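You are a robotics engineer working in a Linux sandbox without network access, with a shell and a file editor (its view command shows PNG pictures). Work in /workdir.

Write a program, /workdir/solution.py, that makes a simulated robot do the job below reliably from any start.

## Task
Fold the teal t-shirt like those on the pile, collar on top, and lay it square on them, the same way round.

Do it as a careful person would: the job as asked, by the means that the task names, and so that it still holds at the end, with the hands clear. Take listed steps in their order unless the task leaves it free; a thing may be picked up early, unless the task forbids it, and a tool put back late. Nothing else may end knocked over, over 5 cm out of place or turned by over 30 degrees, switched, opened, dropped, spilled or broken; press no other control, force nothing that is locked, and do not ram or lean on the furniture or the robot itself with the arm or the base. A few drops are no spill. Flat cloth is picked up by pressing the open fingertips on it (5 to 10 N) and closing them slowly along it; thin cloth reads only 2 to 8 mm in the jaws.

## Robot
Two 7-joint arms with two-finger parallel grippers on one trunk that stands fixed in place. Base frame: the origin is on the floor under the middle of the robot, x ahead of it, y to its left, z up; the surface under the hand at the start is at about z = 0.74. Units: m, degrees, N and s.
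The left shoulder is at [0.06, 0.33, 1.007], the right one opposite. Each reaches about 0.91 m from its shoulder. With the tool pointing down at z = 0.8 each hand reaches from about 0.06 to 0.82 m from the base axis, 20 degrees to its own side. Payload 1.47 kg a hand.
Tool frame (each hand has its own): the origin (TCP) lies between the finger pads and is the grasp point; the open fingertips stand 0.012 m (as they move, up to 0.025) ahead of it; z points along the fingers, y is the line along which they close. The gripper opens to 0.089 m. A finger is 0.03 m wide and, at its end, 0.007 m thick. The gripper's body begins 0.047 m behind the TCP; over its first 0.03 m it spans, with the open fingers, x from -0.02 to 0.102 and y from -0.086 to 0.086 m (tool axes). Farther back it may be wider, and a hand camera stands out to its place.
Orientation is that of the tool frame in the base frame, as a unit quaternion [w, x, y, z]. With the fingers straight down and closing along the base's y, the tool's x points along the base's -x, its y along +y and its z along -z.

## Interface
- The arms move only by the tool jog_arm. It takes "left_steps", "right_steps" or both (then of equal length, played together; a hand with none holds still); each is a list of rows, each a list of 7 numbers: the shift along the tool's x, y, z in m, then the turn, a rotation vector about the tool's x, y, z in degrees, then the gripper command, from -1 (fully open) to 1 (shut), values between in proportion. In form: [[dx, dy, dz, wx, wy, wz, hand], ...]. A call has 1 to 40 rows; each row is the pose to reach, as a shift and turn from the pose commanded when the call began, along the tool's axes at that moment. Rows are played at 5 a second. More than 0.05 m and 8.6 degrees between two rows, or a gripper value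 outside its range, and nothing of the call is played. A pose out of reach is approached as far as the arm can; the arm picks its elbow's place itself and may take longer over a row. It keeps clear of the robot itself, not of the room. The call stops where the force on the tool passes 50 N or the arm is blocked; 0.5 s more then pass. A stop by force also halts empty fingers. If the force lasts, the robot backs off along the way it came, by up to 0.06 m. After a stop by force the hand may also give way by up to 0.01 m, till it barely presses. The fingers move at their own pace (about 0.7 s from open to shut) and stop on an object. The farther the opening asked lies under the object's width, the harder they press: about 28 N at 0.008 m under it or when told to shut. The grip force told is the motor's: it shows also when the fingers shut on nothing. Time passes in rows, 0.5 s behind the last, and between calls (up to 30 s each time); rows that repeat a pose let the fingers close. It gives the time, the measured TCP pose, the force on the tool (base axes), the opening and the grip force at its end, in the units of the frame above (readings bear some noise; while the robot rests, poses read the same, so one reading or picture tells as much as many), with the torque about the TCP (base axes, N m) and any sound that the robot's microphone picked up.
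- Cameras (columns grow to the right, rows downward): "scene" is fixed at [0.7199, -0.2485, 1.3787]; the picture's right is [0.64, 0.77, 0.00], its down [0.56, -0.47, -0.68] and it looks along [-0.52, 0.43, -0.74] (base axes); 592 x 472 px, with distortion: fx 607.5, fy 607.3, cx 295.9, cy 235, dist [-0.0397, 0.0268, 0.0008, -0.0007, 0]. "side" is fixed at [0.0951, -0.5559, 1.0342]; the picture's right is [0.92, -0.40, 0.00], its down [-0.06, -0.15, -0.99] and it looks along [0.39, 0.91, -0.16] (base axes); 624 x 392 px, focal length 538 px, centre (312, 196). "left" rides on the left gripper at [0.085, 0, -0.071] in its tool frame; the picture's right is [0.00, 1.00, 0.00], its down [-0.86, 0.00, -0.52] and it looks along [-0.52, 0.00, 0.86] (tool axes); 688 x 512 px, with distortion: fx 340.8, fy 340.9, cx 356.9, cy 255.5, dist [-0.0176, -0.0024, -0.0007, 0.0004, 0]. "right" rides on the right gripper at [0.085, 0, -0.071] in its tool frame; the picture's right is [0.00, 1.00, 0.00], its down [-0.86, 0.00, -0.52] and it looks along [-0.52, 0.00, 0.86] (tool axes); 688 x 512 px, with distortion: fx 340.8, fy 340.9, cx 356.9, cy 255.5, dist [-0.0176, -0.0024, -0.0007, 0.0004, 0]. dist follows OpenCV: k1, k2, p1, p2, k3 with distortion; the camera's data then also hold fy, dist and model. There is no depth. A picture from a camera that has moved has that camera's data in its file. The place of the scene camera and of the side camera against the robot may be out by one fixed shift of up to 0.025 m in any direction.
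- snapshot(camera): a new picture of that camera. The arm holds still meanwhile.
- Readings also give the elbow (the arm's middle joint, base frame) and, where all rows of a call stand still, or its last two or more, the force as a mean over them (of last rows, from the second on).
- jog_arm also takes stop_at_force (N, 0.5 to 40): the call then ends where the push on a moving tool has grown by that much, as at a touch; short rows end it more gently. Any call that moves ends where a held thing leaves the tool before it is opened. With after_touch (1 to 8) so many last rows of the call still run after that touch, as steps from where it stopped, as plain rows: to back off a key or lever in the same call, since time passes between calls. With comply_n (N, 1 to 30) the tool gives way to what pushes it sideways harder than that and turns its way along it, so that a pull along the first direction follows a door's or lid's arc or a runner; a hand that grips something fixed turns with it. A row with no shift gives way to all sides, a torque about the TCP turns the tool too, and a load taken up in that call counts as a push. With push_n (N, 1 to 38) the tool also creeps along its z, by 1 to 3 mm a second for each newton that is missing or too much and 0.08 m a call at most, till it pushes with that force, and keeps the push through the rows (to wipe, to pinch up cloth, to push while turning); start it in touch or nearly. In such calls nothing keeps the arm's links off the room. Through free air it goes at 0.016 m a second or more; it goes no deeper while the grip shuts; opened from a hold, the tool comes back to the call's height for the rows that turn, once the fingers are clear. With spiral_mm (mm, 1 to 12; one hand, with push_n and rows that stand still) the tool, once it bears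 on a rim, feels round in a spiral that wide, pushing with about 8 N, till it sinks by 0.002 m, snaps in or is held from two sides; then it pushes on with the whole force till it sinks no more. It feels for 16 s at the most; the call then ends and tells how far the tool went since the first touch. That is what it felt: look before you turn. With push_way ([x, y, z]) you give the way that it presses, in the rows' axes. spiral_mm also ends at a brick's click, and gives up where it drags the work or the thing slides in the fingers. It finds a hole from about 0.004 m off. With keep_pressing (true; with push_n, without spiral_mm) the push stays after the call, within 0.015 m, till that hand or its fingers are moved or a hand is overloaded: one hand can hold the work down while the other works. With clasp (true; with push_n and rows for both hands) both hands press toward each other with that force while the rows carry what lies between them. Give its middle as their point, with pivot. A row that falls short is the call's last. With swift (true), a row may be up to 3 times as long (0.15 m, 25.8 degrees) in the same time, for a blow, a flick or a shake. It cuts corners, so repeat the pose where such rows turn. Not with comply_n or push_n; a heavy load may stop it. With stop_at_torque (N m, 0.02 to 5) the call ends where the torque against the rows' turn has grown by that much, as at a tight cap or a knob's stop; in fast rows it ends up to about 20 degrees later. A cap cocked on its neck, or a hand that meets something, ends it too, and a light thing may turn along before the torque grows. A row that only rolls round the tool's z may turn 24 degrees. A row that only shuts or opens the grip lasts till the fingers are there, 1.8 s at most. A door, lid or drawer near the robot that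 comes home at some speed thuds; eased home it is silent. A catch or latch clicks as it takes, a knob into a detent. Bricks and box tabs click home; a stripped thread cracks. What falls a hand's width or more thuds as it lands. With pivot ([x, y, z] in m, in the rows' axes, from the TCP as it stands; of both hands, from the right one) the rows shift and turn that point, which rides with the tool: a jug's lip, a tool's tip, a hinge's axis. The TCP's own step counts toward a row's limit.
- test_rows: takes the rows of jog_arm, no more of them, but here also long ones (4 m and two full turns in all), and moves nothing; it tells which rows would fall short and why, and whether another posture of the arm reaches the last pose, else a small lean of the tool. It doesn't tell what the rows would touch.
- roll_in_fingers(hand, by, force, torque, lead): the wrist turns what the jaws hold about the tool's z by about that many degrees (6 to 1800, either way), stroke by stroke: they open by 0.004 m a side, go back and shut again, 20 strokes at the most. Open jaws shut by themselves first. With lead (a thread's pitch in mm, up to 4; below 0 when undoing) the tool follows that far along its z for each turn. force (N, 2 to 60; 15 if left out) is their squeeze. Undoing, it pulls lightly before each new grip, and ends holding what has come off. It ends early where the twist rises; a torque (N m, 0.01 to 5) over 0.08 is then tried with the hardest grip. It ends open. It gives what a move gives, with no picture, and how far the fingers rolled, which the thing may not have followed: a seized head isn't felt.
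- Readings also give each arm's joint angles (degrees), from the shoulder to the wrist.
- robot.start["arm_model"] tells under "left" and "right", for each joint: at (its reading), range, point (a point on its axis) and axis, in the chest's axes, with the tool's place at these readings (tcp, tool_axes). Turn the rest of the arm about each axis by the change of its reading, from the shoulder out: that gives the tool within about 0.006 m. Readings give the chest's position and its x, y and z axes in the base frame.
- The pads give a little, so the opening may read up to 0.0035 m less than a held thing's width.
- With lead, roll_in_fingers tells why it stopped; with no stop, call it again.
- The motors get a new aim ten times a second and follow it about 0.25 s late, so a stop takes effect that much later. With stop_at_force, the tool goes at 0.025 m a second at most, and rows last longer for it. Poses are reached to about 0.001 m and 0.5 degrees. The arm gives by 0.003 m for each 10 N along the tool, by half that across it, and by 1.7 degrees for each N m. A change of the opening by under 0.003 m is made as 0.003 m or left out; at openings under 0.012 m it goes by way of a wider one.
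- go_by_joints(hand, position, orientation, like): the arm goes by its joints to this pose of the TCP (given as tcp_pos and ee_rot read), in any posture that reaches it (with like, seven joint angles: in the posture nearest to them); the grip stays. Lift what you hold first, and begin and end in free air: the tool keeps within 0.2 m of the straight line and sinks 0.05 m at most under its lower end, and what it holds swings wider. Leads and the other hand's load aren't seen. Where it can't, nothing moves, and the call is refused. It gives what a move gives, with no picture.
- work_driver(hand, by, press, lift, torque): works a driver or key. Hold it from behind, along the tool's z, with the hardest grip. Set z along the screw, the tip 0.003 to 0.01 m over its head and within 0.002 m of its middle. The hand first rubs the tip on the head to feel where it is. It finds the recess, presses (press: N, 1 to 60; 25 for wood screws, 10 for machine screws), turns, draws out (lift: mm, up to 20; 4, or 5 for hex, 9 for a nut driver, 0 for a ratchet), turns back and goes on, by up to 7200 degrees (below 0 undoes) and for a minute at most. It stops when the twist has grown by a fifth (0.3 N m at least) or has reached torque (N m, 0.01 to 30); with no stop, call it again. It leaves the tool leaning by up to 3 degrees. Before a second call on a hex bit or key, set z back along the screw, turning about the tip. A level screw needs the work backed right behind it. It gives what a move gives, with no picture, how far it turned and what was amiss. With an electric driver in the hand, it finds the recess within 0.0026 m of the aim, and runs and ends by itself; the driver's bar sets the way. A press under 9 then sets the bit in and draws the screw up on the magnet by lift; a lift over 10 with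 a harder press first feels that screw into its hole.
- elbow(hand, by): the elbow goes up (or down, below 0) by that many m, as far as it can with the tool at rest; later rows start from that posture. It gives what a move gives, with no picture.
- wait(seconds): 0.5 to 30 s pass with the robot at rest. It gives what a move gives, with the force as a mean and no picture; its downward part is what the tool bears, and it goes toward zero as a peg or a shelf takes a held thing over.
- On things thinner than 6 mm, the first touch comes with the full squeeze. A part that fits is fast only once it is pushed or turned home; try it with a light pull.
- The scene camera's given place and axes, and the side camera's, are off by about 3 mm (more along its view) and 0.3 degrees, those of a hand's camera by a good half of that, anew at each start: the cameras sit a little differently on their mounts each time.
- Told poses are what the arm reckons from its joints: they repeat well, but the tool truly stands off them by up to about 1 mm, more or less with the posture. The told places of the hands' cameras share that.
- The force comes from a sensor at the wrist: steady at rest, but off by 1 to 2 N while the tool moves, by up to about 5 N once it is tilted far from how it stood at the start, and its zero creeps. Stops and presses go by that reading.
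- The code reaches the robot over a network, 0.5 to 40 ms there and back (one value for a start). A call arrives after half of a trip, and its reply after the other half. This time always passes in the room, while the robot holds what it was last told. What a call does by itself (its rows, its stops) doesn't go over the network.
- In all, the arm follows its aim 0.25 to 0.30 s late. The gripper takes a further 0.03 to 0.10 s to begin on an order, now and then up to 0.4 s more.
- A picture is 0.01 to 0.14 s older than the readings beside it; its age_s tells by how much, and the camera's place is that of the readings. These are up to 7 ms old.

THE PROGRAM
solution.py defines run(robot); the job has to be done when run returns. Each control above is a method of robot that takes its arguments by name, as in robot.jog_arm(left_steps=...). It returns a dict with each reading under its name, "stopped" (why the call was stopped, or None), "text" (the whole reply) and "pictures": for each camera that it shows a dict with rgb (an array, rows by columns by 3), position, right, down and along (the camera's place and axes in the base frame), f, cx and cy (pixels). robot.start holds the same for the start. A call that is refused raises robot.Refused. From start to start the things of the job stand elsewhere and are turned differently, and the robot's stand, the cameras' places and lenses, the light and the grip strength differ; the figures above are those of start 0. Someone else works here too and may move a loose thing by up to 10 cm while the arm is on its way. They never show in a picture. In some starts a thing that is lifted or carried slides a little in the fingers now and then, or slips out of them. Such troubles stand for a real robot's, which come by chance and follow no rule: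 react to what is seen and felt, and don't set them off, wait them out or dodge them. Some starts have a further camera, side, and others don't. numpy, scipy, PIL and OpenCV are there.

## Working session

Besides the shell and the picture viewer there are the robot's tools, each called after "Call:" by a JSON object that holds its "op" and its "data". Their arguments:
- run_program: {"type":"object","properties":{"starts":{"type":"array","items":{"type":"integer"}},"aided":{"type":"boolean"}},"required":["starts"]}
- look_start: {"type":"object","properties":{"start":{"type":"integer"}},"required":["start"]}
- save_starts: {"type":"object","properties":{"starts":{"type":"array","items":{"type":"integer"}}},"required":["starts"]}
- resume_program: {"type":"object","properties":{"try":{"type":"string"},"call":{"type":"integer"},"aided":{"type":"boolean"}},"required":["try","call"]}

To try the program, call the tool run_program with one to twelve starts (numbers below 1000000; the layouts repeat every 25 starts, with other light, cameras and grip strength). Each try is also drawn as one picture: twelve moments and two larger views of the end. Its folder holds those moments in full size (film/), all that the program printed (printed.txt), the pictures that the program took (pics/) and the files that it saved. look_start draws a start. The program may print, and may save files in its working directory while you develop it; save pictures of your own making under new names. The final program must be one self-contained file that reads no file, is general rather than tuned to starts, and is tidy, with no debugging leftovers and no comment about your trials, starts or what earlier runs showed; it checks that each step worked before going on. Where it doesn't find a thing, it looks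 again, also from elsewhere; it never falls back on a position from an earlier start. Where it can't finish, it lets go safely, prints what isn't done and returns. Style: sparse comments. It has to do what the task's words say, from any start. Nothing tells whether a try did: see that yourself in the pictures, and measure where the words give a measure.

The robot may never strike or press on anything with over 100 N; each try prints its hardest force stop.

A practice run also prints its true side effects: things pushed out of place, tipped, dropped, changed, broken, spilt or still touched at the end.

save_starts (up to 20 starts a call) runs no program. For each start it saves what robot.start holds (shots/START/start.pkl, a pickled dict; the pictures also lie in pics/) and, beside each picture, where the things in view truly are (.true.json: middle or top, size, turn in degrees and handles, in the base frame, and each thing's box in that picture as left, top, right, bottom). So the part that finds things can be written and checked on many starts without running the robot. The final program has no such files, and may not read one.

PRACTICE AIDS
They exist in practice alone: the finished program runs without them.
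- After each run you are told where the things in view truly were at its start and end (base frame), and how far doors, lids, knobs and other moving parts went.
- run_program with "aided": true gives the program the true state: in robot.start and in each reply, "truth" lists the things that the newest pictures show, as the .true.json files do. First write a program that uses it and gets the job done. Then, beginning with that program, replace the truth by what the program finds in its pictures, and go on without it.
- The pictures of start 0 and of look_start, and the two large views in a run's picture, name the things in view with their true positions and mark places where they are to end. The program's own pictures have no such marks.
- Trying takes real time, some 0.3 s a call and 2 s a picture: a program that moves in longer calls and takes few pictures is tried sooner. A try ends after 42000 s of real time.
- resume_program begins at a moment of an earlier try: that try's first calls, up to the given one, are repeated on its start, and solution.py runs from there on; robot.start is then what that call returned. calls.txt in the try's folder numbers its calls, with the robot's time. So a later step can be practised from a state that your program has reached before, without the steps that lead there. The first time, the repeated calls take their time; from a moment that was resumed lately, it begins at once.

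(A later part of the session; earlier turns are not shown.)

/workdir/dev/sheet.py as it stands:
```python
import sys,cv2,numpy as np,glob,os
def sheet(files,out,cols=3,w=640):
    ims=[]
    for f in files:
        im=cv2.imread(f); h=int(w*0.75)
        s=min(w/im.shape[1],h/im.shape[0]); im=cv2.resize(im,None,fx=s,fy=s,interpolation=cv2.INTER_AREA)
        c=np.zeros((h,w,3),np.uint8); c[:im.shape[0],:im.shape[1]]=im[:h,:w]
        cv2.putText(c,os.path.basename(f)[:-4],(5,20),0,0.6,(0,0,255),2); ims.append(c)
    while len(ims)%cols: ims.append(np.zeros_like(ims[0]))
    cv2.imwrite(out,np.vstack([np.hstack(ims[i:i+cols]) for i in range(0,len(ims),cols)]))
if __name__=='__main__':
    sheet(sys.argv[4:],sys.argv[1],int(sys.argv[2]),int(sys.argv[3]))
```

```bash
cd /workdir; cat dev/p_vis.py dev/p_job.py
```

```text
# ---------------------------------------------------------------- vision

CELL = 0.002
GRID = np.dstack(np.meshgrid(np.arange(0.14, 0.88, CELL), np.arange(-0.60, 0.80, CELL), indexing='ij'))


class View:
    """A picture, redrawn as seen from above on the level z."""

    def __init__(self, picture, z):
        self.eye, self.z = np.array(picture['position'], float), z
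        rays = np.dstack([GRID, np.full(GRID.shape[:2], z)]) - self.eye
        depth = np.maximum(rays @ picture['along'], 1e-3)
        x, y = rays @ picture['right'] / depth, rays @ picture['down'] / depth
        r2 = x * x + y * y
        k1, k2, p1, p2, k3 = picture.get('dist', np.zeros(5))
        radial = 1 + r2 * (k1 + r2 * (k2 + r2 * k3))
        col = picture['cx'] + picture['f'] * (x * radial + 2 * p1 * x * y + p2 * (r2 + 2 * x * x))
        row = picture['cy'] + picture.get('fy', picture['f']) * (y * radial + p1 * (r2 + 2 * y * y) + 2 * p2 * x * y)
        height, width = picture['rgb'].shape[:2]
        self.seen = (r2 < 2.5) & (col > 1) & (col < width - 2) & (row > 1) & (row < height - 2)
        self.seen &= np.linalg.norm(rays[..., :2], axis=2) < -1.4 * rays[..., 2]
        image = cv2.GaussianBlur(picture['rgb'].astype(np.float32), (0, 0), 0.8)
        maps = [np.where(self.seen, m, -9).astype(np.float32) for m in (col, row)]
        red, green, blue = np.moveaxis(cv2.remap(image, *maps, cv2.INTER_LINEAR), 2, 0)

        teal = self.seen & (green > 1.35 * red + 4) & (blue < 1.3 * green) & (blue > 0.6 * green)
        teal = ndimage.binary_opening(teal, iterations=1)
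        self.cloth = ndimage.binary_fill_holes(teal)
        dye = np.median(red[teal]) if teal.any() else 0.0
        self.bare = self.seen & ~self.cloth & (red > 1.5 * dye + 10)
        inner = ndimage.binary_erosion(self.cloth, iterations=3)
        self.ink = np.where(inner, np.maximum(red - 1.5 * dye - 10, 0), 0)
        self.yellow = np.where(self.ink > 0, np.maximum((red - blue) / (red + blue + 1) - 0.25, 0), 0)
        self.rim = self.cloth & ~ndimage.binary_erosion(self.cloth) & ndimage.binary_dilation(self.bare, iterations=3)

    def prints(self):
        """Frames of the chest prints in view: at the yellow spot, pointing to the collar."""
        found = []
        labels, count = ndimage.label(ndimage.binary_dilation(self.yellow > 0, iterations=2))
        for spot in (labels == k for k in range(1, count + 1)):
            if not 1.5e-4 < np.count_nonzero(self.yellow[spot]) * CELL ** 2 < 1.5e-3:
                continue
            origin = [*np.average(GRID[spot], axis=0, weights=self.yellow[spot]), self.z]
            near = (self.ink > 0) & (np.linalg.norm(GRID - origin[:2], axis=2) < 0.075)
            points, ink = GRID[near], self.ink[near]

            def lettering(angle):
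                u, v = Frame(origin, angle).local(points).T
                return ink * np.exp(-((u + 0.027) / 0.008) ** 2) * (np.abs(v) > 0.02)

            angle = max(np.arange(-180, 180, 3), key=lambda a: lettering(a).sum())
            for _ in range(3):
                u, v = Frame(origin, angle).local(points).T
                line = np.abs(u + 0.027) < 0.012
                if line.sum() < 40 or np.ptp(v[line]) < 0.08:
                    break
                angle -= np.degrees(np.arctan(np.polyfit(v[line], u[line], 1, w=np.sqrt(ink[line]))[0]))
            else:
                found.append(Frame(origin, angle))
        return found


def crease(u):
    return CREASE_V[0] + (CREASE_V[1] - CREASE_V[0]) * (u - GRIP_U[0]) / (GRIP_U[1] - GRIP_U[0])


class Outline:
    """The shirt's outline with none, one or both of its sides folded under."""

    def __init__(self, folds):
        u, v = np.meshgrid(np.arange(-200, 650) / 1000, np.arange(-450, 451) / 1000, indexing='ij')
        corners = np.vstack([HALF_OUTLINE, HALF_OUTLINE[::-1] * [1, -1]])
        inside = np.zeros(u.shape, np.uint8)
        cv2.fillPoly(inside, [np.round(corners[:, ::-1] * 1000 + [450, 200]).astype(np.int32)], 1)
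        inside = inside.astype(bool) & ((folds < 1) | (v > -crease(u))) & ((folds < 2) | (v < crease(u)))
        self.field = (ndimage.distance_transform_edt(~inside) - ndimage.distance_transform_edt(inside)) / 1000

    def beyond(self, frame, points):
        """How far the points lie outside the outline (inside: below zero)."""
        cells = np.moveaxis(frame.local(points) * 1000 + [200, 450], -1, 0)
        return ndimage.map_coordinates(self.field, cells, order=1, mode='nearest')

    def fit(self, views, guess):
        rim = np.vstack([GRID[view.rim] for view in views])
        rim = rim[self.beyond(guess, rim) < 0.04]
        if len(rim) < 100:
            return guess
        middle = guess.at(FOLD_U)

        def frame(x):
            return Frame(Frame(middle + [x[0], x[1], 0], guess.angle + 300 * x[2]).at(-FOLD_U), guess.angle + 300 * x[2])

        x = np.zeros(3)
        for scale in (0.015, 0.004):
            x = least_squares(lambda x: self.beyond(frame(x - 1), rim), x + 1, loss='cauchy', f_scale=scale,
                              diff_step=5e-4).x - 1
        return frame(x)

    def misfit(self, views, frame, margin):
        """Share of what is seen on and round the outline that contradicts it by more than `margin`."""
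        beyond = self.beyond(frame, GRID)
        plain = np.linalg.norm(GRID - frame.at(PRINT_U)[:2], axis=2) > 0.07
        wrong = known = 0
        for view in views:
            labels, _ = ndimage.label(view.cloth)
            shirt = np.isin(labels, labels[view.cloth & (beyond < 0)])
            wrong += np.sum(shirt & (beyond > margin) & (beyond < 0.06)) + np.sum(view.bare & plain & (beyond < -margin))
            known += np.sum((view.cloth | view.bare) & (beyond < margin))
        return wrong / known if known > 1000 else 1.0


# ---------------------------------------------------------------- the job

def by_ends(centre, line, tilt=0.0, opening=0.0):
    """Both hands on a crease: the left at the hem, the right at the shoulder."""
    half = heading(line) * (GRIP_U[1] - GRIP_U[0]) / 2
    return {'left': tool(centre - half, line, 180, 0, tilt, opening), 'right': tool(centre + half, line, 0, 0, tilt, opening)}


def crease_frame(shirt, side):
    hem, shoulder = (shirt.at(u, side * crease(u)) for u in GRIP_U)
    return Frame([*(hem + shoulder)[:2] / 2, TABLE], np.degrees(np.arctan2(*(shoulder - hem)[1::-1])))


class Job:
    def __init__(self, robot):
        self.arms = Arms(robot)
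        self.outlines = [Outline(folds) for folds in range(3)]
        self.pile = None

    def views(self, z=TABLE + 0.005):
        return [View(self.arms.picture(hand), z) for hand in HANDS]

    def survey(self, x=0.355, y=0.06):
        return {'left': tool((x, y + 0.21, 1.17), 0, opening=WIDE_OPEN), 'right': tool((x, y - 0.21, 1.17), 0, opening=WIDE_OPEN)}

    def recognise(self, guesses):
        views = self.views()
        guesses = guesses + [Frame(p.at(-PRINT_U), p.angle) for view in views for p in view.prints()]
        best = (0.04, None, None)
        for guess in guesses:
            for folds, outline in enumerate(self.outlines):
                frame = outline.fit(views, guess)
                misfit = outline.misfit(views, frame, 0.015)
                if misfit < best[0]:
                    best = (misfit, folds, frame)
        note(self, 'recognise', best)
        return best[1:]

    def find_shirt(self, expected):
        """Returns the number of sides that are folded under, and the shirt's frame."""
        if expected:
            over = expected.at(FOLD_U, z=0.30)
            self.arms.go([{'left': tool(over - 0.155 * expected.u, expected.angle, 180, -15, opening=WIDE_OPEN),
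                           'right': tool(over + 0.155 * expected.u, expected.angle, 0, 15, opening=WIDE_OPEN)}], 0.045)
            folds, shirt = self.recognise([expected])
            if shirt:
                return folds, shirt
        for place in ((0.355, 0.06), (0.42, -0.05), (0.32, 0.15)):
            self.arms.go([self.survey(*place)], 0.045)
            folds, shirt = self.recognise([])
            if shirt:
                return folds, shirt
        raise Trouble('the shirt is not to be seen lying flat')

    def take(self, stop, folds, shirt):
        """Pinches the shirt at `stop` if it still lies where it was seen; otherwise leaves it."""
        arms = self.arms
        there = arms.go([stop], 0.025)
        misfit = self.outlines[folds].misfit(self.views(TABLE + 0.005 + 0.003 * folds), shirt, 0.015)
        note(self, 'low', misfit)
        if there and misfit < 0.05:
            arms.pinch()
            note(self, 'pinched')
            if arms.holding():
                return True
        arms.let_go()
        return False

    def carry(self, stops, step, turn=7.5):
        done = self.arms.go(stops, step, turn)
        note(self, 'carry', done)
        if not (done and self.arms.holding()):
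            raise Trouble('the shirt could not be carried')

    def fold_first_side(self, shirt):
        line = crease_frame(shirt, -1)
        above = by_ends(line.at(z=0.12), line.angle, opening=WIDE_OPEN)
        self.arms.swing('right', above['right'], [-16, 51, 40, 79, -34, 63, -150])
        self.arms.swing('left', above['left'], [28, 23, 31, 129, -22, 33, 75])
        self.arms.go([by_ends(line.at(z=0.05), line.angle, opening=0.05)])
        if not self.take(by_ends(line.at(z=0.008), line.angle, opening=0.05), 0, shirt):
            return None

        middle = shirt.at(FOLD_U)[1]
        y, turn_y = middle - np.clip(middle, -0.03, 0.03), min(middle, 0.01)
        start, end = line.angle, -90 + line.angle - shirt.angle
        x, y0 = line.origin[:2]
        path = [(x - 0.005, y0 + 0.02, 0.09, 0, 0), ((x + 0.44) / 2 - 0.01, (y0 + 0.07 + turn_y) / 2, 0.2, 0.08, 0),
                (0.45, turn_y, 0.29, 0.25, 0), (0.45, turn_y, 0.35, 0.4, 0), (0.465, turn_y, 0.36, 0.52, 0),
                (0.50, (y + turn_y) / 2, 0.36, 0.68, 0), (0.55, y, 0.36, 0.84, -10), (0.62, y, 0.36, 1, -20),
                (0.71, y, 0.35, 1, -30)]
        self.carry([by_ends(np.array([px, py, TABLE + z]), start + part * (end - start), tilt)
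                    for px, py, z, part, tilt in path], 0.035)
        edge = Frame((0.37, y, TABLE), end)
        self.carry([by_ends(edge.at(0, v, z), end, tilt) for v, z, tilt in
                    ((0.34, 0.335, -30), (0.19, 0.16, -25), (0.04, 0.02, -15), (0.02, 0.008, -15))], 0.025)
        self.release(edge, -1)
        return Frame(Frame(edge.origin, -90).at(-sum(GRIP_U) / 2, sum(CREASE_V) / 2), -90)

    def fold_second_side(self, shirt):
        line = crease_frame(shirt, 1)
        self.arms.go([by_ends(line.at(z=0.06), line.angle, opening=0.05)], 0.045)
        if not self.take(by_ends(line.at(z=0.009), line.angle, opening=0.05), 1, shirt):
            return None
        path = [(-0.01, 0.035, 0), (-0.045, 0.09, 0), (-0.09, 0.138, 0), *[(-0.135, 0.15, 0)] * 3, (-0.12, 0.132, 0),
                (-0.04, 0.06, 10), (0, 0.018, 15), (0.015, 0.009, 15)]
        self.carry([by_ends(line.at(0, v, z), line.angle, tilt) for v, z, tilt in path], 0.02)
        self.release(Frame(line.at(v=0.035), line.angle), 1)
        return Frame(shirt.at(v=0.035), shirt.angle)

    def release(self, edge, side):
        """Opens the hands and sweeps them outward, which lays the pinched ridge down as the edge."""
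        self.arms.go([by_ends(edge.at(0, side * v, z), edge.angle, side * tilt, opening) for v, z, tilt, opening in
                      ((-0.02, 0.01, 15, 0.025), (0.015, 0.025, 10, 0.025), (0, 0.08, 0, 0.05))])
        note(self, 'released')

    def find_pile(self, shirt):
        """The pile's frame, at the middle of its top; its print is sighted from two places."""
        def sight(x, y, z):
            self.arms.go([{'left': tool((x, y, 1.06), 90, 0, 10, opening=WIDE_OPEN)}], 0.045)
            view = View(self.arms.picture('left'), z)
            return view.eye, [p for p in view.prints() if np.linalg.norm((p.origin - shirt.at(PRINT_U))[:2]) > 0.15]

        for place in ((0.47, 0.40), (0.50, 0.55), (0.62, 0.30), (0.38, 0.25)):
            eye, prints = sight(*place, TABLE + 0.03)
            if not prints:
                continue
            first = prints[0].origin
            side = 0.07 if place[0] < first[0] + 0.04 else -0.05
            other, prints = sight(max(first[0], place[0]) + 0.12, first[1], TABLE + 0.03)
            if not prints:
                continue
            rays = np.array([first - eye, other - prints[0].origin]).T
            reach = np.linalg.lstsq(rays, other - eye, rcond=None)[0]
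            spot = (eye + reach[0] * rays[:, 0] + other - reach[1] * rays[:, 1]) / 2
            count = max(round((spot[2] + 0.01 - TABLE) / 0.021), 1)
            level = TABLE + 0.021 * count - 0.01
            spots = [e + (p - e) * (level - e[2]) / (p[2] - e[2]) for e, p in ((eye, first), (other, prints[0].origin))]
            pile = Frame(Frame(np.mean(spots, axis=0), prints[0].angle - 1.3).at(-FOLDED_PRINT_U, -0.002, 0.01), prints[0].angle - 1.3)
            note(self, 'pile', spot, pile)
            return pile
        raise Trouble('the pile is not to be seen')

    def lay_on_pile(self, shirt):
        arms = self.arms
        pile = self.pile = self.find_pile(shirt)
        fold = Frame([*shirt.at(FOLD_U)[:2], TABLE], shirt.angle + 90)
        grips = {'left': [GRIP_V[0], 0.0], 'right': [-GRIP_V[1], 0.0]}

        def hold(centre, line, tilts=(0, 0), opening=0.0):
            return {h: tool(Frame(centre, line).at(grips[h][0], 0, grips[h][1]), line, 180, lean, tilt, opening)
                    for h, lean, tilt in zip(HANDS, LEANS, tilts)}

        arms.swing('left', tool(fold.at(0.11, 0.15, 0.21), 0, 180, opening=WIDE_OPEN), [30, 35, 0, 90, 0, 60, 20])
        above = hold(fold.at(z=0.12), fold.angle, opening=WIDE_OPEN)
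        arms.swing('right', above['right'], [11, 23, 40, 135, -99, 42, 133])
        arms.go([above, hold(fold.at(z=0.06), fold.angle, opening=W3)], 0.045)
        low = hold(fold.at(z=0.019), fold.angle, opening=W3)
        low['right'] = (low['right'][0] + 0.005 * UP - 0.008 * fold.u, *low['right'][1:])
        if not self.take(low, 2, shirt):
            return False
        tips = {h: arms.tips(h) for h in HANDS}
        grips = {h: [fold.local(tips[h])[0] - np.sign(grips[h][0]) * SLACK / 2, tips[h][2] - tips['left'][2]] for h in HANDS}
        note(self, 'grips', grips)
        self.carry([hold(fold.at(z=0.12), fold.angle, (5, 5)), hold(fold.at(0.01, 0.02, 0.24), fold.angle, (10, 10))], 0.025)
        note(self, 'pic hang')

        line = pile.angle + 90
        y0, y1 = fold.origin[1] + 0.02, pile.at(0.10)[1] - 0.1
        self.carry([hold((x, y0 + part * (y1 - y0), 1.03), angle, tilts) for x, part, angle, tilts in
                    ((0.53, 0.3, 15, (10, 10)), (0.56, 0.55, 40, (12, 15)), (0.56, 0.7, min(line, 75), (15, 20)))], 0.03, 6)
        note(self, 'pic mid')

        def laying(tilt, short):
            return [hold(pile.at(u - part * short, V0 - part * short, z), line, (left, right + part * (tilt - right)))
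                    for u, z, part, left, right in LAY]

        for tilt, short in ((25, 0), (40, 0), (55, 0), (65, 0), (65, 0.007), (70, 0.014), (70, 0.021)):
            if arms.can_reach(laying(tilt, short - 0.004)):
                break
        note(self, 'tilt', tilt, short)
        stops = laying(tilt, short)
        self.carry(stops[:1], 0.025, 6)
        note(self, 'pic over')
        self.carry(stops[1:], LAY_STEP, 6)
        note(self, 'pic laid')
        u, z = LAY[-1][:2]
        arms.go([hold(pile.at(u + du, V0, z + dz), line, tilts, opening) for du, dz, tilts, opening in
                 ((0, 0.002, LAY[-1][3:], 0.03), (-0.035, 0.012, (8, 12), 0.035), (-0.03, 0.08, (5, 12), 0.04))], 0.03)
        arms.go([{'right': tool((0.42, 0.1, 0.95), -90, 0, 10), 'left': tool(pile.at(-0.05, 0.08, 0.18), line, 180, opening=WIDE_OPEN)},
                 {'right': tool((0.40, -0.2, 0.95), -90), 'left': tool(pile.at(0, -0.06, 0.23), line, 180, -20, opening=WIDE_OPEN)}], 0.045, 8.4)
        note(self, 'pic end')
        return True

    def run(self):
        expected = None
        for _ in range(5):
            folds, shirt = self.find_shirt(expected)
            if folds == 0:
                expected = self.fold_first_side(shirt)
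            elif folds == 1:
                expected = self.fold_second_side(shirt) or shirt
            elif self.lay_on_pile(shirt):
                return
        raise Trouble('the shirt could not be folded')


def run(robot):
    job = Job(robot)
    setup(job)
    try:
        job.run()
    except Trouble as trouble:
        print('Not done:', trouble)
```

```bash
cd /workdir; cat dev/hook.py dev/var.py dev/off.py dev/ids.py dev/sh.sh dev/mock.py
```

```text
import json, time
GRIP_V, LEANS, W3, SLACK, V0, LAY_STEP = (0.055, 0.055), (12, -38), 0.06, 0.0, 0.004, 0.02
LAY1 = [(0.10, 0.25, 1, 20, 15), (0.10, 0.175, 1, 20, 15), (0, 0.10, 0.5, 20, 15), (-0.065, 0.04, 0.2, 15, 15), (-0.085, 0.02, 0, 12, 15)]
LAY = LAY1
F = open('log.txt', 'w'); T0 = time.time(); N = [0]
def fmt(x):
    if isinstance(x, Frame): return 'F(%.4f %.4f %.4f %.1f)' % (*x.origin, x.angle)
    if isinstance(x, (tuple, list)): return '(' + ' '.join(fmt(y) for y in x) + ')'
    if isinstance(x, dict): return fmt(list(x.values()))
    if isinstance(x, np.ndarray): return fmt(x.tolist())
    return '%.4f' % x if isinstance(x, float) else str(x)
def save(job, tag, c):
    try: r = job.arms.robot.snapshot(camera=c)
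    except job.arms.robot.Refused: return None
    p = r['pictures'][c]
    cv2.imwrite(f'{tag}_{c}.png', p['rgb'][:, :, ::-1])
    json.dump({k: np.asarray(v).tolist() for k, v in p.items() if k != 'rgb'}, open(f'{tag}_{c}.json', 'w'))
    return r
_pic = Arms.picture
def picture(self, camera):
    r = self.robot.snapshot(camera=camera); self.truth = r.get('truth', [])
    return r['pictures'][camera]
Arms.picture = picture
def note(job, tag, *more):
    a = job.arms; r = a.state
    print('%-9s' % tag, 't=%5.1f [%4.0f]' % (r['clock'], time.time() - T0), fmt(more), *['| %s o%.4f g%.0f F%.0f %s' % (fmt(a.pose(h)[0]), r[h + '_opening'], r[h + '_finger_force'], np.linalg.norm(r[h + '_force']), ','.join('%.0f' % j for j in r[h + '_joint angles'])) for h in HANDS], file=F, flush=True)
    extra = [l for l in r['text'].split('\n') if not l.startswith(('clock', 'left_', 'right_', 'chest', 'left joints', 'right joints'))]
    if extra and (r['stopped'] or 'out of reach' in r['text']):
        print('     ', extra, file=F, flush=True); print(tag, ' '.join(extra)[:200])
    truth = getattr(a, 'truth', []) if tag == 'recognise' else []
    if tag.startswith('pic '):
        for c in PICS.get(tag[4:], ()):
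            q = save(job, tag[4:], c)
            if q: truth = q.get('truth', []) or truth
    for t in truth:
        if t['name'] == 'teal t-shirt': print('   truth', tag.split()[-1], json.dumps({k: t.get(k) for k in ('centre', 'top_z', 'corners', 'own_corners', 'neck')}), file=F, flush=True)
PICS = {'hang': ['side'], 'mid': ['left', 'right'], 'over': ['side', 'right', 'left'], 'laid': ['side'], 'end': ['side', 'left']}
def setup(job):
    T = [t for t in job.arms.robot.start.get('truth', []) if t['name'] == 'teal t-shirt']
    if T:
        v = VAR.get(IDS[tuple(T[0]['centre'][:2])], {})
        globals().update(v); print('variant', v, file=F)
        job.outlines = [Outline(folds) for folds in range(3)]

LAY2 = [(0.10, 0.25, 1, 20, 15), (0.10, 0.195, 1, 20, 15), (0.035, 0.165, 0.7, 20, 15), (-0.025, 0.115, 0.4, 20, 15), (-0.07, 0.05, 0.2, 15, 15), (-0.085, 0.02, 0, 12, 15)]
VAR = {0: dict(), 2: dict(W3=0.078), 3: dict(W3=0.078, LAY=LAY2), 4: dict(W3=0.078, SLACK=0.003), 6: dict(W3=0.07, GRIP_V=(0.045, 0.045)), 7: dict(W3=0.07, CREASE_V=(0.087, 0.087)),
       9: dict(W3=0.07, LAY_STEP=0.045), 11: dict(W3=0.078), 12: dict(W3=0.07, CREASE_V=(0.095, 0.072)), 18: dict(W3=0.078, GRIP_V=(0.048, 0.048)), 20: dict(W3=0.07, LAY=LAY2), 21: dict(W3=0.07)}
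import pickle, json, glob, sys, os
exec(open('/workdir/dev/lib.py').read()); exec(open('/workdir/dev/vis.py').read())
def start(s): return pickle.load(open(f'/workdir/shots/{s}/start.pkl','rb'))
def truth(s):
    out={}
    for f in glob.glob(f'/workdir/shots/{s}/pics/*.true.json'):
        for t in json.load(open(f))['things']:
            out[t['name']+('' if 'folded' not in t['name'] else str(t['centre'][2]))]=t
    return out
def loadpic(f):
    p={k:(np.array(v) if isinstance(v,list) else v) for k,v in json.load(open(f[:-4]+'.json')).items()}
    p['rgb']=np.ascontiguousarray(cv2.imread(f)[:,:,::-1]); return p
def rect(f,z=0.745,box=(0.15,0.75,-0.35,0.35),scale=1500,grid=0.05):
    p=loadpic(f) if isinstance(f,str) else f
    gx,gy=np.meshgrid(np.arange(box[1],box[0],-1/scale),np.arange(box[3],box[2],-1/scale),indexing='ij')
    u,v=project(p,np.dstack([gx,gy,np.full_like(gx,z)]))
    im=cv2.remap(p['rgb'],u.astype(np.float32),v.astype(np.float32),cv2.INTER_CUBIC)[:,:,::-1].copy()
    for x in np.arange(np.ceil(box[0]/grid)*grid,box[1],grid):
        r=int((box[1]-x)*scale); cv2.putText(im,'%.2f'%x,(0,r),0,0.45,(0,0,255))
        for y in np.arange(np.ceil(box[2]/grid)*grid,box[3],grid):
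            c=int((box[3]-y)*scale); cv2.drawMarker(im,(c,r),(0,0,255),cv2.MARKER_CROSS,7)
    for y in np.arange(np.ceil(box[2]/grid)*grid,box[3],grid):
        cv2.putText(im,'%.2f'%y,(int((box[3]-y)*scale)-15,12),0,0.45,(0,0,255))
    return im
def rectf(p,c,ang,z,box=(-0.17,0.17,-0.17,0.17),scale=1400):
    a_=np.radians(ang); u=np.array([np.cos(a_),np.sin(a_),0]); v=np.array([-u[1],u[0],0])
    a,b=np.meshgrid(box[1]-np.arange(int((box[1]-box[0])*scale))/scale,box[3]-np.arange(int((box[3]-box[2])*scale))/scale,indexing='ij')
    U,V=project(p,np.array([c[0],c[1],z])+a[...,None]*u+b[...,None]*v)
    im=cv2.remap(p['rgb'],U.astype(np.float32),V.astype(np.float32),cv2.INTER_CUBIC)[:,:,::-1].copy()
    return im,(lambda uu,vv:(int(round((box[3]-vv)*scale)),int(round((box[1]-uu)*scale))))
def shirt_truth(s):
    sh=truth(s)['teal t-shirt']; c=np.array(sh['own_corners']); hem=(c[0]+c[1])/2; u=np.array(sh['neck'])-hem
    return hem,np.degrees(np.arctan2(u[1],u[0]))

IDS = {(0.502, 0.006): 0, (0.495, -0.017): 1, (0.443, 0.012): 2, (0.462, -0.003): 3, (0.431, 0.027): 4, (0.468, 0.104): 5, (0.507, -0.084): 6, (0.498, 0.025): 7, (0.49, 0.007): 8, (0.536, -0.105): 9, (0.486, 0.007): 10, (0.467, 0.108): 11, (0.524, -0.123): 12, (0.509, -0.03): 13, (0.515, -0.078): 14, (0.491, -0.002): 15, (0.494, 0.012): 16, (0.501, -0.014): 17, (0.456, 0.045): 18, (0.482, 0.039): 19, (0.468, -0.003): 20, (0.504, 0.041): 21, (0.517, 0.025): 22, (0.437, -0.004): 23, (0.505, 0.031): 24}
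PILES = {0: (0.401, 0.39, -25.0), 1: (0.483, 0.467, 11.0), 2: (0.475, 0.408, 17.0), 3: (0.417, 0.463, -18.0), 4: (0.538, 0.421, 5.0), 5: (0.559, 0.553, -27.0), 6: (0.444, 0.34, -31.0), 7: (0.53, 0.422, -14.0), 8: (0.449, 0.454, 4.0), 9: (0.422, 0.32, 2.0), 10: (0.492, 0.434, -23.0), 11: (0.373, 0.534, -7.0), 13: (0.518, 0.41, -20.0), 14: (0.443, 0.321, -15.0), 15: (0.511, 0.43, 3.0), 16: (0.508, 0.411, -8.0), 17: (0.472, 0.483, -9.0), 18: (0.471, 0.528, -10.0), 19: (0.409, 0.446, 20.0), 20: (0.556, 0.397, 19.0), 21: (0.511, 0.407, 11.0), 22: (0.419, 0.438, -9.0), 23: (0.541, 0.367, 5.0), 24: (0.446, 0.473, 25.0)}
#!/bin/bash
# sh.sh run name cols width out starts...
r=$1; n=$2; c=$3; w=$4; o=$5; shift 5; fs=""
for s in "$@"; do for m in ${n//,/ }; do f=/workdir/runs/${r}_start$s/$m.png; [ -f $f ] && cp $f /tmp/${s}_$m.png && fs="$fs /tmp/${s}_$m.png"; done; done
python3 /workdir/dev/sheet.py /workdir/my/$o.png $c $w $fs
import os,sys,types
exec(open('/workdir/dev/off.py').read()); exec(open('/workdir/dev/ids.py').read())
os.makedirs('/tmp/mock',exist_ok=True); os.chdir('/tmp/mock')
S={}; exec(open('/workdir/solution.py').read(),S); Frame=S['Frame']
hem,a=shirt_truth(0)
TS,_=rectf(loadpic('/workdir/runs/011_start0/s_right.png'),hem,a,0.744,(-0.01,0.46,-0.27,0.27),1000)
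TP,_=rectf(loadpic('/workdir/runs/011_start0/p_left.png'),PILES[0][:2],PILES[0][2],0.772,(-0.115,0.115,-0.09,0.09),1000)
class Mock:
    class Refused(Exception): pass
    def __init__(s,k,events=None):
        s.start=dict(start(k)); s.r={x:v for x,v in s.start.items() if x!='pictures'}
        h,a=shirt_truth(k); s.shirt=Frame([*h[:2],0.744],a); s.folds=0; s.pile=Frame([*PILES.get(k,(0.45,0.3,0))[:2],0.772],PILES.get(k,(0,0,0))[2])
        s.O=[S['Outline'](i) for i in range(3)]; s.n=0; s.events=events or {}; s.held=False; s.packet=None
    def P(s,h): return np.array(s.r[h+'_tcp_pos']),Rot.from_quat(np.roll(s.r[h+'_ee_rot'],-1))
    def tip(s,h): p,r=s.P(h); return p+r.apply([0,0,0.025])
    def tick(s):
        s.n+=1
        if s.n in s.events: s.events[s.n](s)
        s.r=dict(s.r,clock=float(s.n),stopped=None,text='clock')
    def jog_arm(s,left_steps=None,right_steps=None,**kw):
        s.tick()
        if left_steps and right_steps: assert len(left_steps)==len(right_steps)
        for h,rows in (('left',left_steps),('right',right_steps)):
            if not rows: continue
            assert 1<=len(rows)<=40
            R=np.array([[0]*7]+rows); assert np.linalg.norm(np.diff(R[:,:3],axis=0),axis=1).max()<=0.05; assert abs(R[:,6]).max()<=1
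            rr=Rot.from_rotvec(R[:,3:6],degrees=True); assert np.degrees((rr[:-1].inv()*rr[1:]).magnitude()).max()<=8.6
            p,r=s.P(h); p=p+r.apply(R[-1,:3]); r=r*rr[-1]; w=(1-R[-1,6])/2*0.089
            if s.held and R[1:,6].min()<0.9 and h=='left':
                s.held=False; l,g=s.tip('left'),s.tip('right'); ang=np.degrees(np.arctan2(*(g-l)[1::-1])); c=(l+g)/2; c[2]=0.744
                d=np.degrees(np.arctan2(S['CREASE_V'][0]-S['CREASE_V'][1],0.38)); V=sum(S['CREASE_V'])/2
                if s.folds==0: s.shirt=Frame(Frame(c,ang-d).at(-0.21,V-0.02),ang-d)
                if s.folds==1: s.shirt=Frame(Frame(c,ang+d).at(-0.21,-V+0.02),ang+d)
                if s.folds==2: s.packet=Frame(Frame([*c[:2],0.793],ang+90).at(0.085),ang+90)
                s.folds+=1
            if 'push_n' in kw and w==0: s.held=True
            s.r[h+'_tcp_pos']=p.tolist(); s.r[h+'_ee_rot']=np.roll(r.as_quat(),1).tolist(); s.r[h+'_opening']=max(w,0.005 if s.held else 0)
        return s.r
    def go_by_joints(s,hand,position,orientation,like=None):
        s.tick(); s.r[hand+'_tcp_pos']=position; s.r[hand+'_ee_rot']=orientation; return s.r
    def test_rows(s,**k): return {'text':'every row is in reach'}
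    def snapshot(s,camera):
        if camera not in ('left','right'): raise s.Refused()
        p,r=s.P(camera); e=p+r.apply([0.085,0,-0.071]); ax=[r.apply(x) for x in ([0,1,0],[-0.856,0,-0.517],[-0.517,0,0.856])]
        c,w=np.meshgrid(np.arange(688),np.arange(512)); d=((c-344)/340)[...,None]*ax[0]+((w-256)/340)[...,None]*ax[1]+ax[2]
        img=np.full((512,688,3),170,np.uint8)
        def paint(F,T,u1,v1,O=None):
            X=e+d*((F.origin[2]-e[2])/np.minimum(d[...,2],-1e-3))[...,None]; uv=F.local(X)
            i,j=(u1-uv[...,0])*1000,(v1-uv[...,1])*1000; m=(i>0)&(i<T.shape[0]-1)&(j>0)&(j<T.shape[1]-1)
            if O: m&=O.beyond(F,X)<0
            img[m]=cv2.remap(T,j.astype(np.float32),i.astype(np.float32),cv2.INTER_LINEAR)[m][:,::-1]
        if s.folds<3 and not s.held: paint(s.shirt,TS,0.46,0.27,s.O[s.folds])
        paint(s.pile,TP,0.115,0.09)
        if s.packet: paint(s.packet,TP,0.115,0.09)
        return dict(s.r,pictures={camera:dict(rgb=img,position=e,right=ax[0],down=ax[1],along=ax[2],f=340.,cx=344.,cy=256.)})
def go(k,events=None):
    m=Mock(k,events); S['run'](m)
    print(k,'calls',m.n,'folds',m.folds,'packet',m.packet and (np.round(m.pile.local(m.packet.origin),4),round((m.packet.angle-m.pile.angle+180)%360-180,1)))
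if __name__=='__main__':
    for k in map(int,sys.argv[1:]): go(k)
```

```bash
cd /workdir; ls runs/012_start7 runs/012_start7/pics | head -80; cat runs/012_start7/log.txt | cut -c1-420; cat runs/012_start7/calls.txt | cut -c1-150 | head -70
```

```text
runs/012_start7:
calls.txt
end_left.json
end_left.png
end_side.json
end_side.png
film
film.png
hang_side.json
hang_side.png
laid_side.json
laid_side.png
log.txt
mid_left.json
mid_left.png
mid_right.json
mid_right.png
over_left.json
over_left.png
over_right.json
over_right.png
over_side.json
over_side.png
pics
printed.txt
solution.py

runs/012_start7/pics:
000_left.json
000_left.png
000_right.json
000_right.png
000_scene.json
000_scene.png
000_side.json
000_side.png
002_left.json
002_left.png
003_right.json
003_right.png
009_left.json
009_left.png
010_right.json
010_right.png
019_left.json
019_left.png
020_right.json
020_right.png
024_left.json
024_left.png
025_right.json
025_right.png
032_left.json
032_left.png
033_right.json
033_right.png
036_left.json
036_left.png
038_left.json
038_left.png
045_left.json
045_left.png
046_right.json
046_right.png
050_side.json
050_side.png
053_left.json
053_left.png
054_right.json
054_right.png
058_side.json
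058_side.png
059_right.json
059_right.png
060_left.json
060_left.png
063_side.json
063_side.png
067_side.json
067_side.png
variant {'W3': 0.07, 'CREASE_V': (0.087, 0.087)}
recognise t=  1.9 [   4] ((0.0000 0 F(0.2661 0.0392 0.7450 -4.1))) | (0.3544 0.2708 1.1822) o0.0887 g0 F0 36,-31,-15,108,-8,102,-159 | (0.3548 -0.1505 1.1820) o0.0887 g0 F0 82,-28,-34,102,-16,102,-132
   truth recognise {"centre": [0.498, 0.025, 0.742], "top_z": 0.748, "corners": [[0.593, -0.235, 0.743], [0.632, 0.268, 0.743], [0.28, 0.209, 0.742], [0.254, -0.123, 0.742]], "own_corners": [[0.28, 0.209, 0.742], [0.254, -0.123, 0.742], [0.593, -0.235, 0.743], [0.632, 0.268, 0.743]], "neck": [0.7, 0.01, 0.742]}
low       t= 12.0 [  17] (0.0046) | (0.2796 -0.0490 0.7709) o0.0500 g0 F1 44,15,16,136,-8,30,61 | (0.6596 -0.0754 0.7707) o0.0504 g0 F0 -2,56,37,76,-35,59,-135
pinched   t= 20.0 [ 228] () | (0.2814 -0.0507 0.7669) o0.0049 g7 F7 44,16,15,136,-8,28,62 | (0.6607 -0.0749 0.7675) o0.0052 g6 F7 -1,56,36,76,-35,59,-135
carry     t= 26.9 [ 318] (True) | (0.6975 0.1881 1.1072) o0.0049 g6 F1 34,14,-23,89,-2,50,-76 | (0.6966 -0.1915 1.1076) o0.0049 g4 F1 -11,14,29,89,-19,51,-66
carry     t= 32.4 [ 533] (True) | (0.3848 0.1920 0.7708) o0.0049 g6 F0 34,0,-17,161,-47,6,-26 | (0.3853 -0.1884 0.7707) o0.0049 g5 F3 -13,1,31,160,-47,7,-26
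released  t= 34.1 [ 568] () | (0.3705 0.1891 0.8422) o0.0500 g0 F0 46,-14,-22,153,-8,40,-60 | (0.3691 -0.1891 0.8427) o0.0500 g0 F0 7,-14,18,153,6,40,-70
recognise t= 35.8 [ 573] ((0.0016 1 F(0.4544 0.2061 0.7450 -89.1))) | (0.4561 0.1581 1.0514) o0.0887 g0 F1 47,-15,-27,119,8,69,-72 | (0.4579 -0.1586 1.0506) o0.0887 g0 F1 8,-13,7,119,17,71,-80
   truth recognise {"centre": [0.493, -0.02, 0.744], "top_z": 0.758, "corners": [[0.373, -0.21, 0.753], [0.711, -0.134, 0.746], [0.624, 0.211, 0.742], [0.37, 0.207, 0.752]], "own_corners": [[0.624, 0.211, 0.742], [0.431, 0.212, 0.741], [0.526, -0.13, 0.741], [0.711, -0.134, 0.746]], "neck": [0.459, -0.221, 0.742]}
low       t= 40.6 [ 604] (0.0045) | (0.5419 0.1880 0.7720) o0.0504 g0 F0 43,26,-27,121,19,37,-86 | (0.5476 -0.1924 0.7706) o0.0497 g0 F0 9,25,6,120,-4,36,-73
pinched   t= 48.4 [ 971] () | (0.5432 0.1870 0.7669) o0.0052 g6 F8 42,27,-25,121,20,36,-87 | (0.5489 -0.1924 0.7675) o0.0059 g9 F7 10,25,6,120,-5,35,-72
carry     t= 54.5 [1227] (True) | (0.5620 0.1886 0.7687) o0.0056 g6 F1 36,39,-26,98,22,63,-89 | (0.5677 -0.1919 0.7697) o0.0049 g28 F3 8,37,7,98,-1,60,-77
released  t= 56.7 [1268] () | (0.5764 0.1883 0.8420) o0.0497 g0 F1 45,25,-33,111,17,50,-85 | (0.5820 -0.1926 0.8418) o0.0497 g0 F1 9,22,6,110,-3,48,-74
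recognise t= 59.2 [1273] ((0.0058 2 F(0.4827 0.2063 0.7450 -89.1))) | (0.4897 0.1550 1.0563) o0.0887 g0 F1 48,-8,-30,112,10,70,-74 | (0.4951 -0.1607 1.0565) o0.0887 g0 F1 5,-6,9,111,16,72,-82
   truth recognise {"centre": [0.49, -0.02, 0.747], "top_z": 0.764, "corners": [[0.407, -0.21, 0.751], [0.546, -0.235, 0.745], [0.569, 0.209, 0.746], [0.394, 0.208, 0.742]], "own_corners": [[0.501, 0.209, 0.742], [0.451, 0.21, 0.741], [0.559, -0.128, 0.741], [0.461, -0.135, 0.745]], "neck": [0.494, -0.219, 0.742]}
pile      t= 63.5 [1280] ((0.4910 0.4308 0.7713) F(0.5301 0.4193 0.7820 -13.4)) | (0.6109 0.4342 1.0726) o0.0887 g0 F0 22,27,-52,73,30,94,-117 | (0.4953 -0.1607 1.0556) o0.0887 g0 F1 5,-6,9,111,16,72,-82
low       t= 75.9 [1323] (0.0266) | (0.5442 -0.0026 0.7766) o0.0700 g0 F1 35,43,-4,85,11,62,27 | (0.4109 -0.0041 0.7784) o0.0700 g0 F1 -1,26,52,137,-99,44,130
pinched   t= 80.3 [1679] () | (0.5438 -0.0034 0.7707) o0.0085 g21 F7 35,44,-4,86,11,60,27 | (0.4209 -0.0031 0.7722) o0.0065 g23 F8 -0,28,50,135,-101,45,130
grips     t= 80.3 [1679] (((0.0526 0.0000) (-0.0497 0.0064))) | (0.5438 -0.0034 0.7707) o0.0085 g21 F7 35,44,-4,86,11,60,27 | (0.4209 -0.0031 0.7722) o0.0065 g23 F8 -0,28,50,135,-101,45,130
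carry     t= 82.8 [1999] (True) | (0.5534 0.0213 0.9982) o0.0085 g20 F1 28,27,-2,75,15,85,23 | (0.4304 0.0178 1.0011) o0.0065 g22 F0 -6,-8,59,125,-38,48,73
pic hang  t= 82.8 [1999] () | (0.5534 0.0213 0.9982) o0.0085 g20 F1 28,27,-2,75,15,85,23 | (0.4304 0.0178 1.0011) o0.0065 g22 F0 -6,-8,59,125,-38,48,73
   truth hang {"centre": [0.501, 0.016, 0.896], "top_z": 1.01, "corners": [[0.417, -0.038, 0.815], [0.581, -0.025, 0.802], [0.574, 0.052, 0.794], [0.444, 0.07, 0.799]], "own_corners": [[0.521, 0.043, 0.79], [0.464, 0.027, 0.783], [0.531, 0.028, 0.84], [0.462, 0.007, 0.837]], "neck": [0.498, 0.003, 0.79]}
carry     t= 87.2 [2159] (True) | (0.5696 0.2691 1.0537) o0.0079 g19 F1 16,-3,-15,110,16,62,68 | (0.5359 0.1505 1.0544) o0.0065 g22 F0 -18,35,74,101,-54,32,-3
pic mid   t= 87.2 [2159] () | (0.5696 0.2691 1.0537) o0.0079 g19 F1 16,-3,-15,110,16,62,68 | (0.5359 0.1505 1.0544) o0.0065 g22 F0 -18,35,74,101,-54,32,-3
   truth mid {"centre": [0.565, 0.217, 0.951], "top_z": 1.064, "corners": [[0.597, 0.127, 0.87], [0.634, 0.284, 0.861], [0.553, 0.299, 0.849], [0.502, 0.173, 0.85]], "own_corners": [[0.55, 0.241, 0.844], [0.548, 0.181, 0.836], [0.566, 0.248, 0.893], [0.564, 0.178, 0.89]], "neck": [0.581, 0.214, 0.845]}
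tilt      t= 87.2 [2164] (40 0) | (0.5696 0.2691 1.0537) o0.0079 g19 F1 16,-3,-15,110,16,62,68 | (0.5359 0.1505 1.0544) o0.0065 g22 F0 -18,35,74,101,-54,32,-3
carry     t= 89.5 [2229] (True) | (0.6339 0.4587 1.0549) o0.0079 g19 F1 1,14,-24,91,29,70,43 | (0.6006 0.3399 1.0521) o0.0059 g22 F1 37,63,47,39,-72,44,-12
pic over  t= 89.5 [2229] () | (0.6339 0.4587 1.0549) o0.0079 g19 F1 1,14,-24,91,29,70,43 | (0.6006 0.3399 1.0521) o0.0059 g22 F1 37,63,47,39,-72,44,-12
   truth over {"centre": [0.636, 0.406, 0.952], "top_z": 1.062, "corners": [[0.671, 0.317, 0.874], [0.704, 0.478, 0.866], [0.625, 0.49, 0.851], [0.578, 0.353, 0.848]], "own_corners": [[0.618, 0.434, 0.846], [0.624, 0.368, 0.837], [0.634, 0.436, 0.895], [0.636, 0.368, 0.891]], "neck": [0.653, 0.405, 0.848]}
carry     t= 93.9 [2320] (True) | (0.4564 0.4987 0.8266) o0.0079 g20 F1 -3,7,-26,135,31,42,22 | (0.4308 0.3809 0.8278) o0.0059 g22 F0 35,67,46,67,-80,30,24
pic laid  t= 93.9 [2320] () | (0.4564 0.4987 0.8266) o0.0079 g20 F1 -3,7,-26,135,31,42,22 | (0.4308 0.3809 0.8278) o0.0059 g22 F0 35,67,46,67,-80,30,24
   truth laid {"centre": [0.524, 0.43, 0.797], "top_z": 0.837, "corners": [[0.599, 0.319, 0.798], [0.638, 0.506, 0.796], [0.46, 0.522, 0.807], [0.43, 0.373, 0.818]], "own_corners": [[0.61, 0.432, 0.793], [0.605, 0.364, 0.792], [0.578, 0.443, 0.803], [0.578, 0.378, 0.799]], "neck": [0.627, 0.413, 0.783]}
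pic end   t=100.5 [2345] () | (0.5381 0.4517 1.0135) o0.0887 g0 F1 1,13,-26,94,21,87,48 | (0.4030 -0.1990 0.9752) o0.0000 g22 F1 -79,54,120,132,-45,84,-30
   truth end {"centre": [0.524, 0.43, 0.795], "top_z": 0.818, "corners": [[0.6, 0.318, 0.797], [0.641, 0.505, 0.79], [0.445, 0.526, 0.801], [0.415, 0.371, 0.791]], "own_corners": [[0.612, 0.431, 0.79], [0.606, 0.362, 0.791], [0.581, 0.443, 0.802], [0.578, 0.377, 0.799]], "neck": [0.629, 0.411, 0.783]}
1 1.9 s jog_arm
2 1.9 s snapshot
3 1.9 s snapshot
4 4.7 s go_by_joints
5 9.6 s go_by_joints
6 11.1 s jog_arm
7 12.0 s jog_arm
8 12.0 s snapshot
9 12.0 s snapshot
10 20.0 s jog_arm
11 26.9 s jog_arm
12 32.4 s jog_arm
13 34.1 s jog_arm
14 35.8 s jog_arm
15 35.8 s snapshot
16 35.9 s snapshot
17 38.7 s jog_arm
18 40.6 s jog_arm
19 40.6 s snapshot
20 40.6 s snapshot
21 48.4 s jog_arm
22 54.5 s jog_arm
23 56.7 s jog_arm
24 59.2 s jog_arm
25 59.2 s snapshot
26 59.3 s snapshot
27 61.3 s jog_arm
28 61.3 s snapshot
29 63.5 s jog_arm
30 63.5 s snapshot
31 67.6 s go_by_joints
32 72.1 s go_by_joints
33 74.8 s jog_arm
34 75.9 s jog_arm
35 75.9 s snapshot
36 75.9 s snapshot
37 80.3 s jog_arm
38 82.8 s jog_arm
39 82.8 s snapshot
40 87.2 s jog_arm
41 87.2 s snapshot
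42 87.2 s snapshot
43 87.2 s test_rows
44 87.2 s test_rows
45 89.5 s jog_arm
46 89.5 s snapshot
47 89.6 s snapshot
48 89.6 s snapshot
49 93.9 s jog_arm
50 93.9 s snapshot
51 96.4 s jog_arm
52 100.5 s jog_arm
53 100.5 s snapshot
54 100.6 s snapshot
```

```bash
cd /workdir; dev/sh.sh 012 hang_side,over_side,laid_side,end_side,end_left,over_right,over_left,mid_right,mid_left 3 560 a1 7
```

```text
(no output)
```

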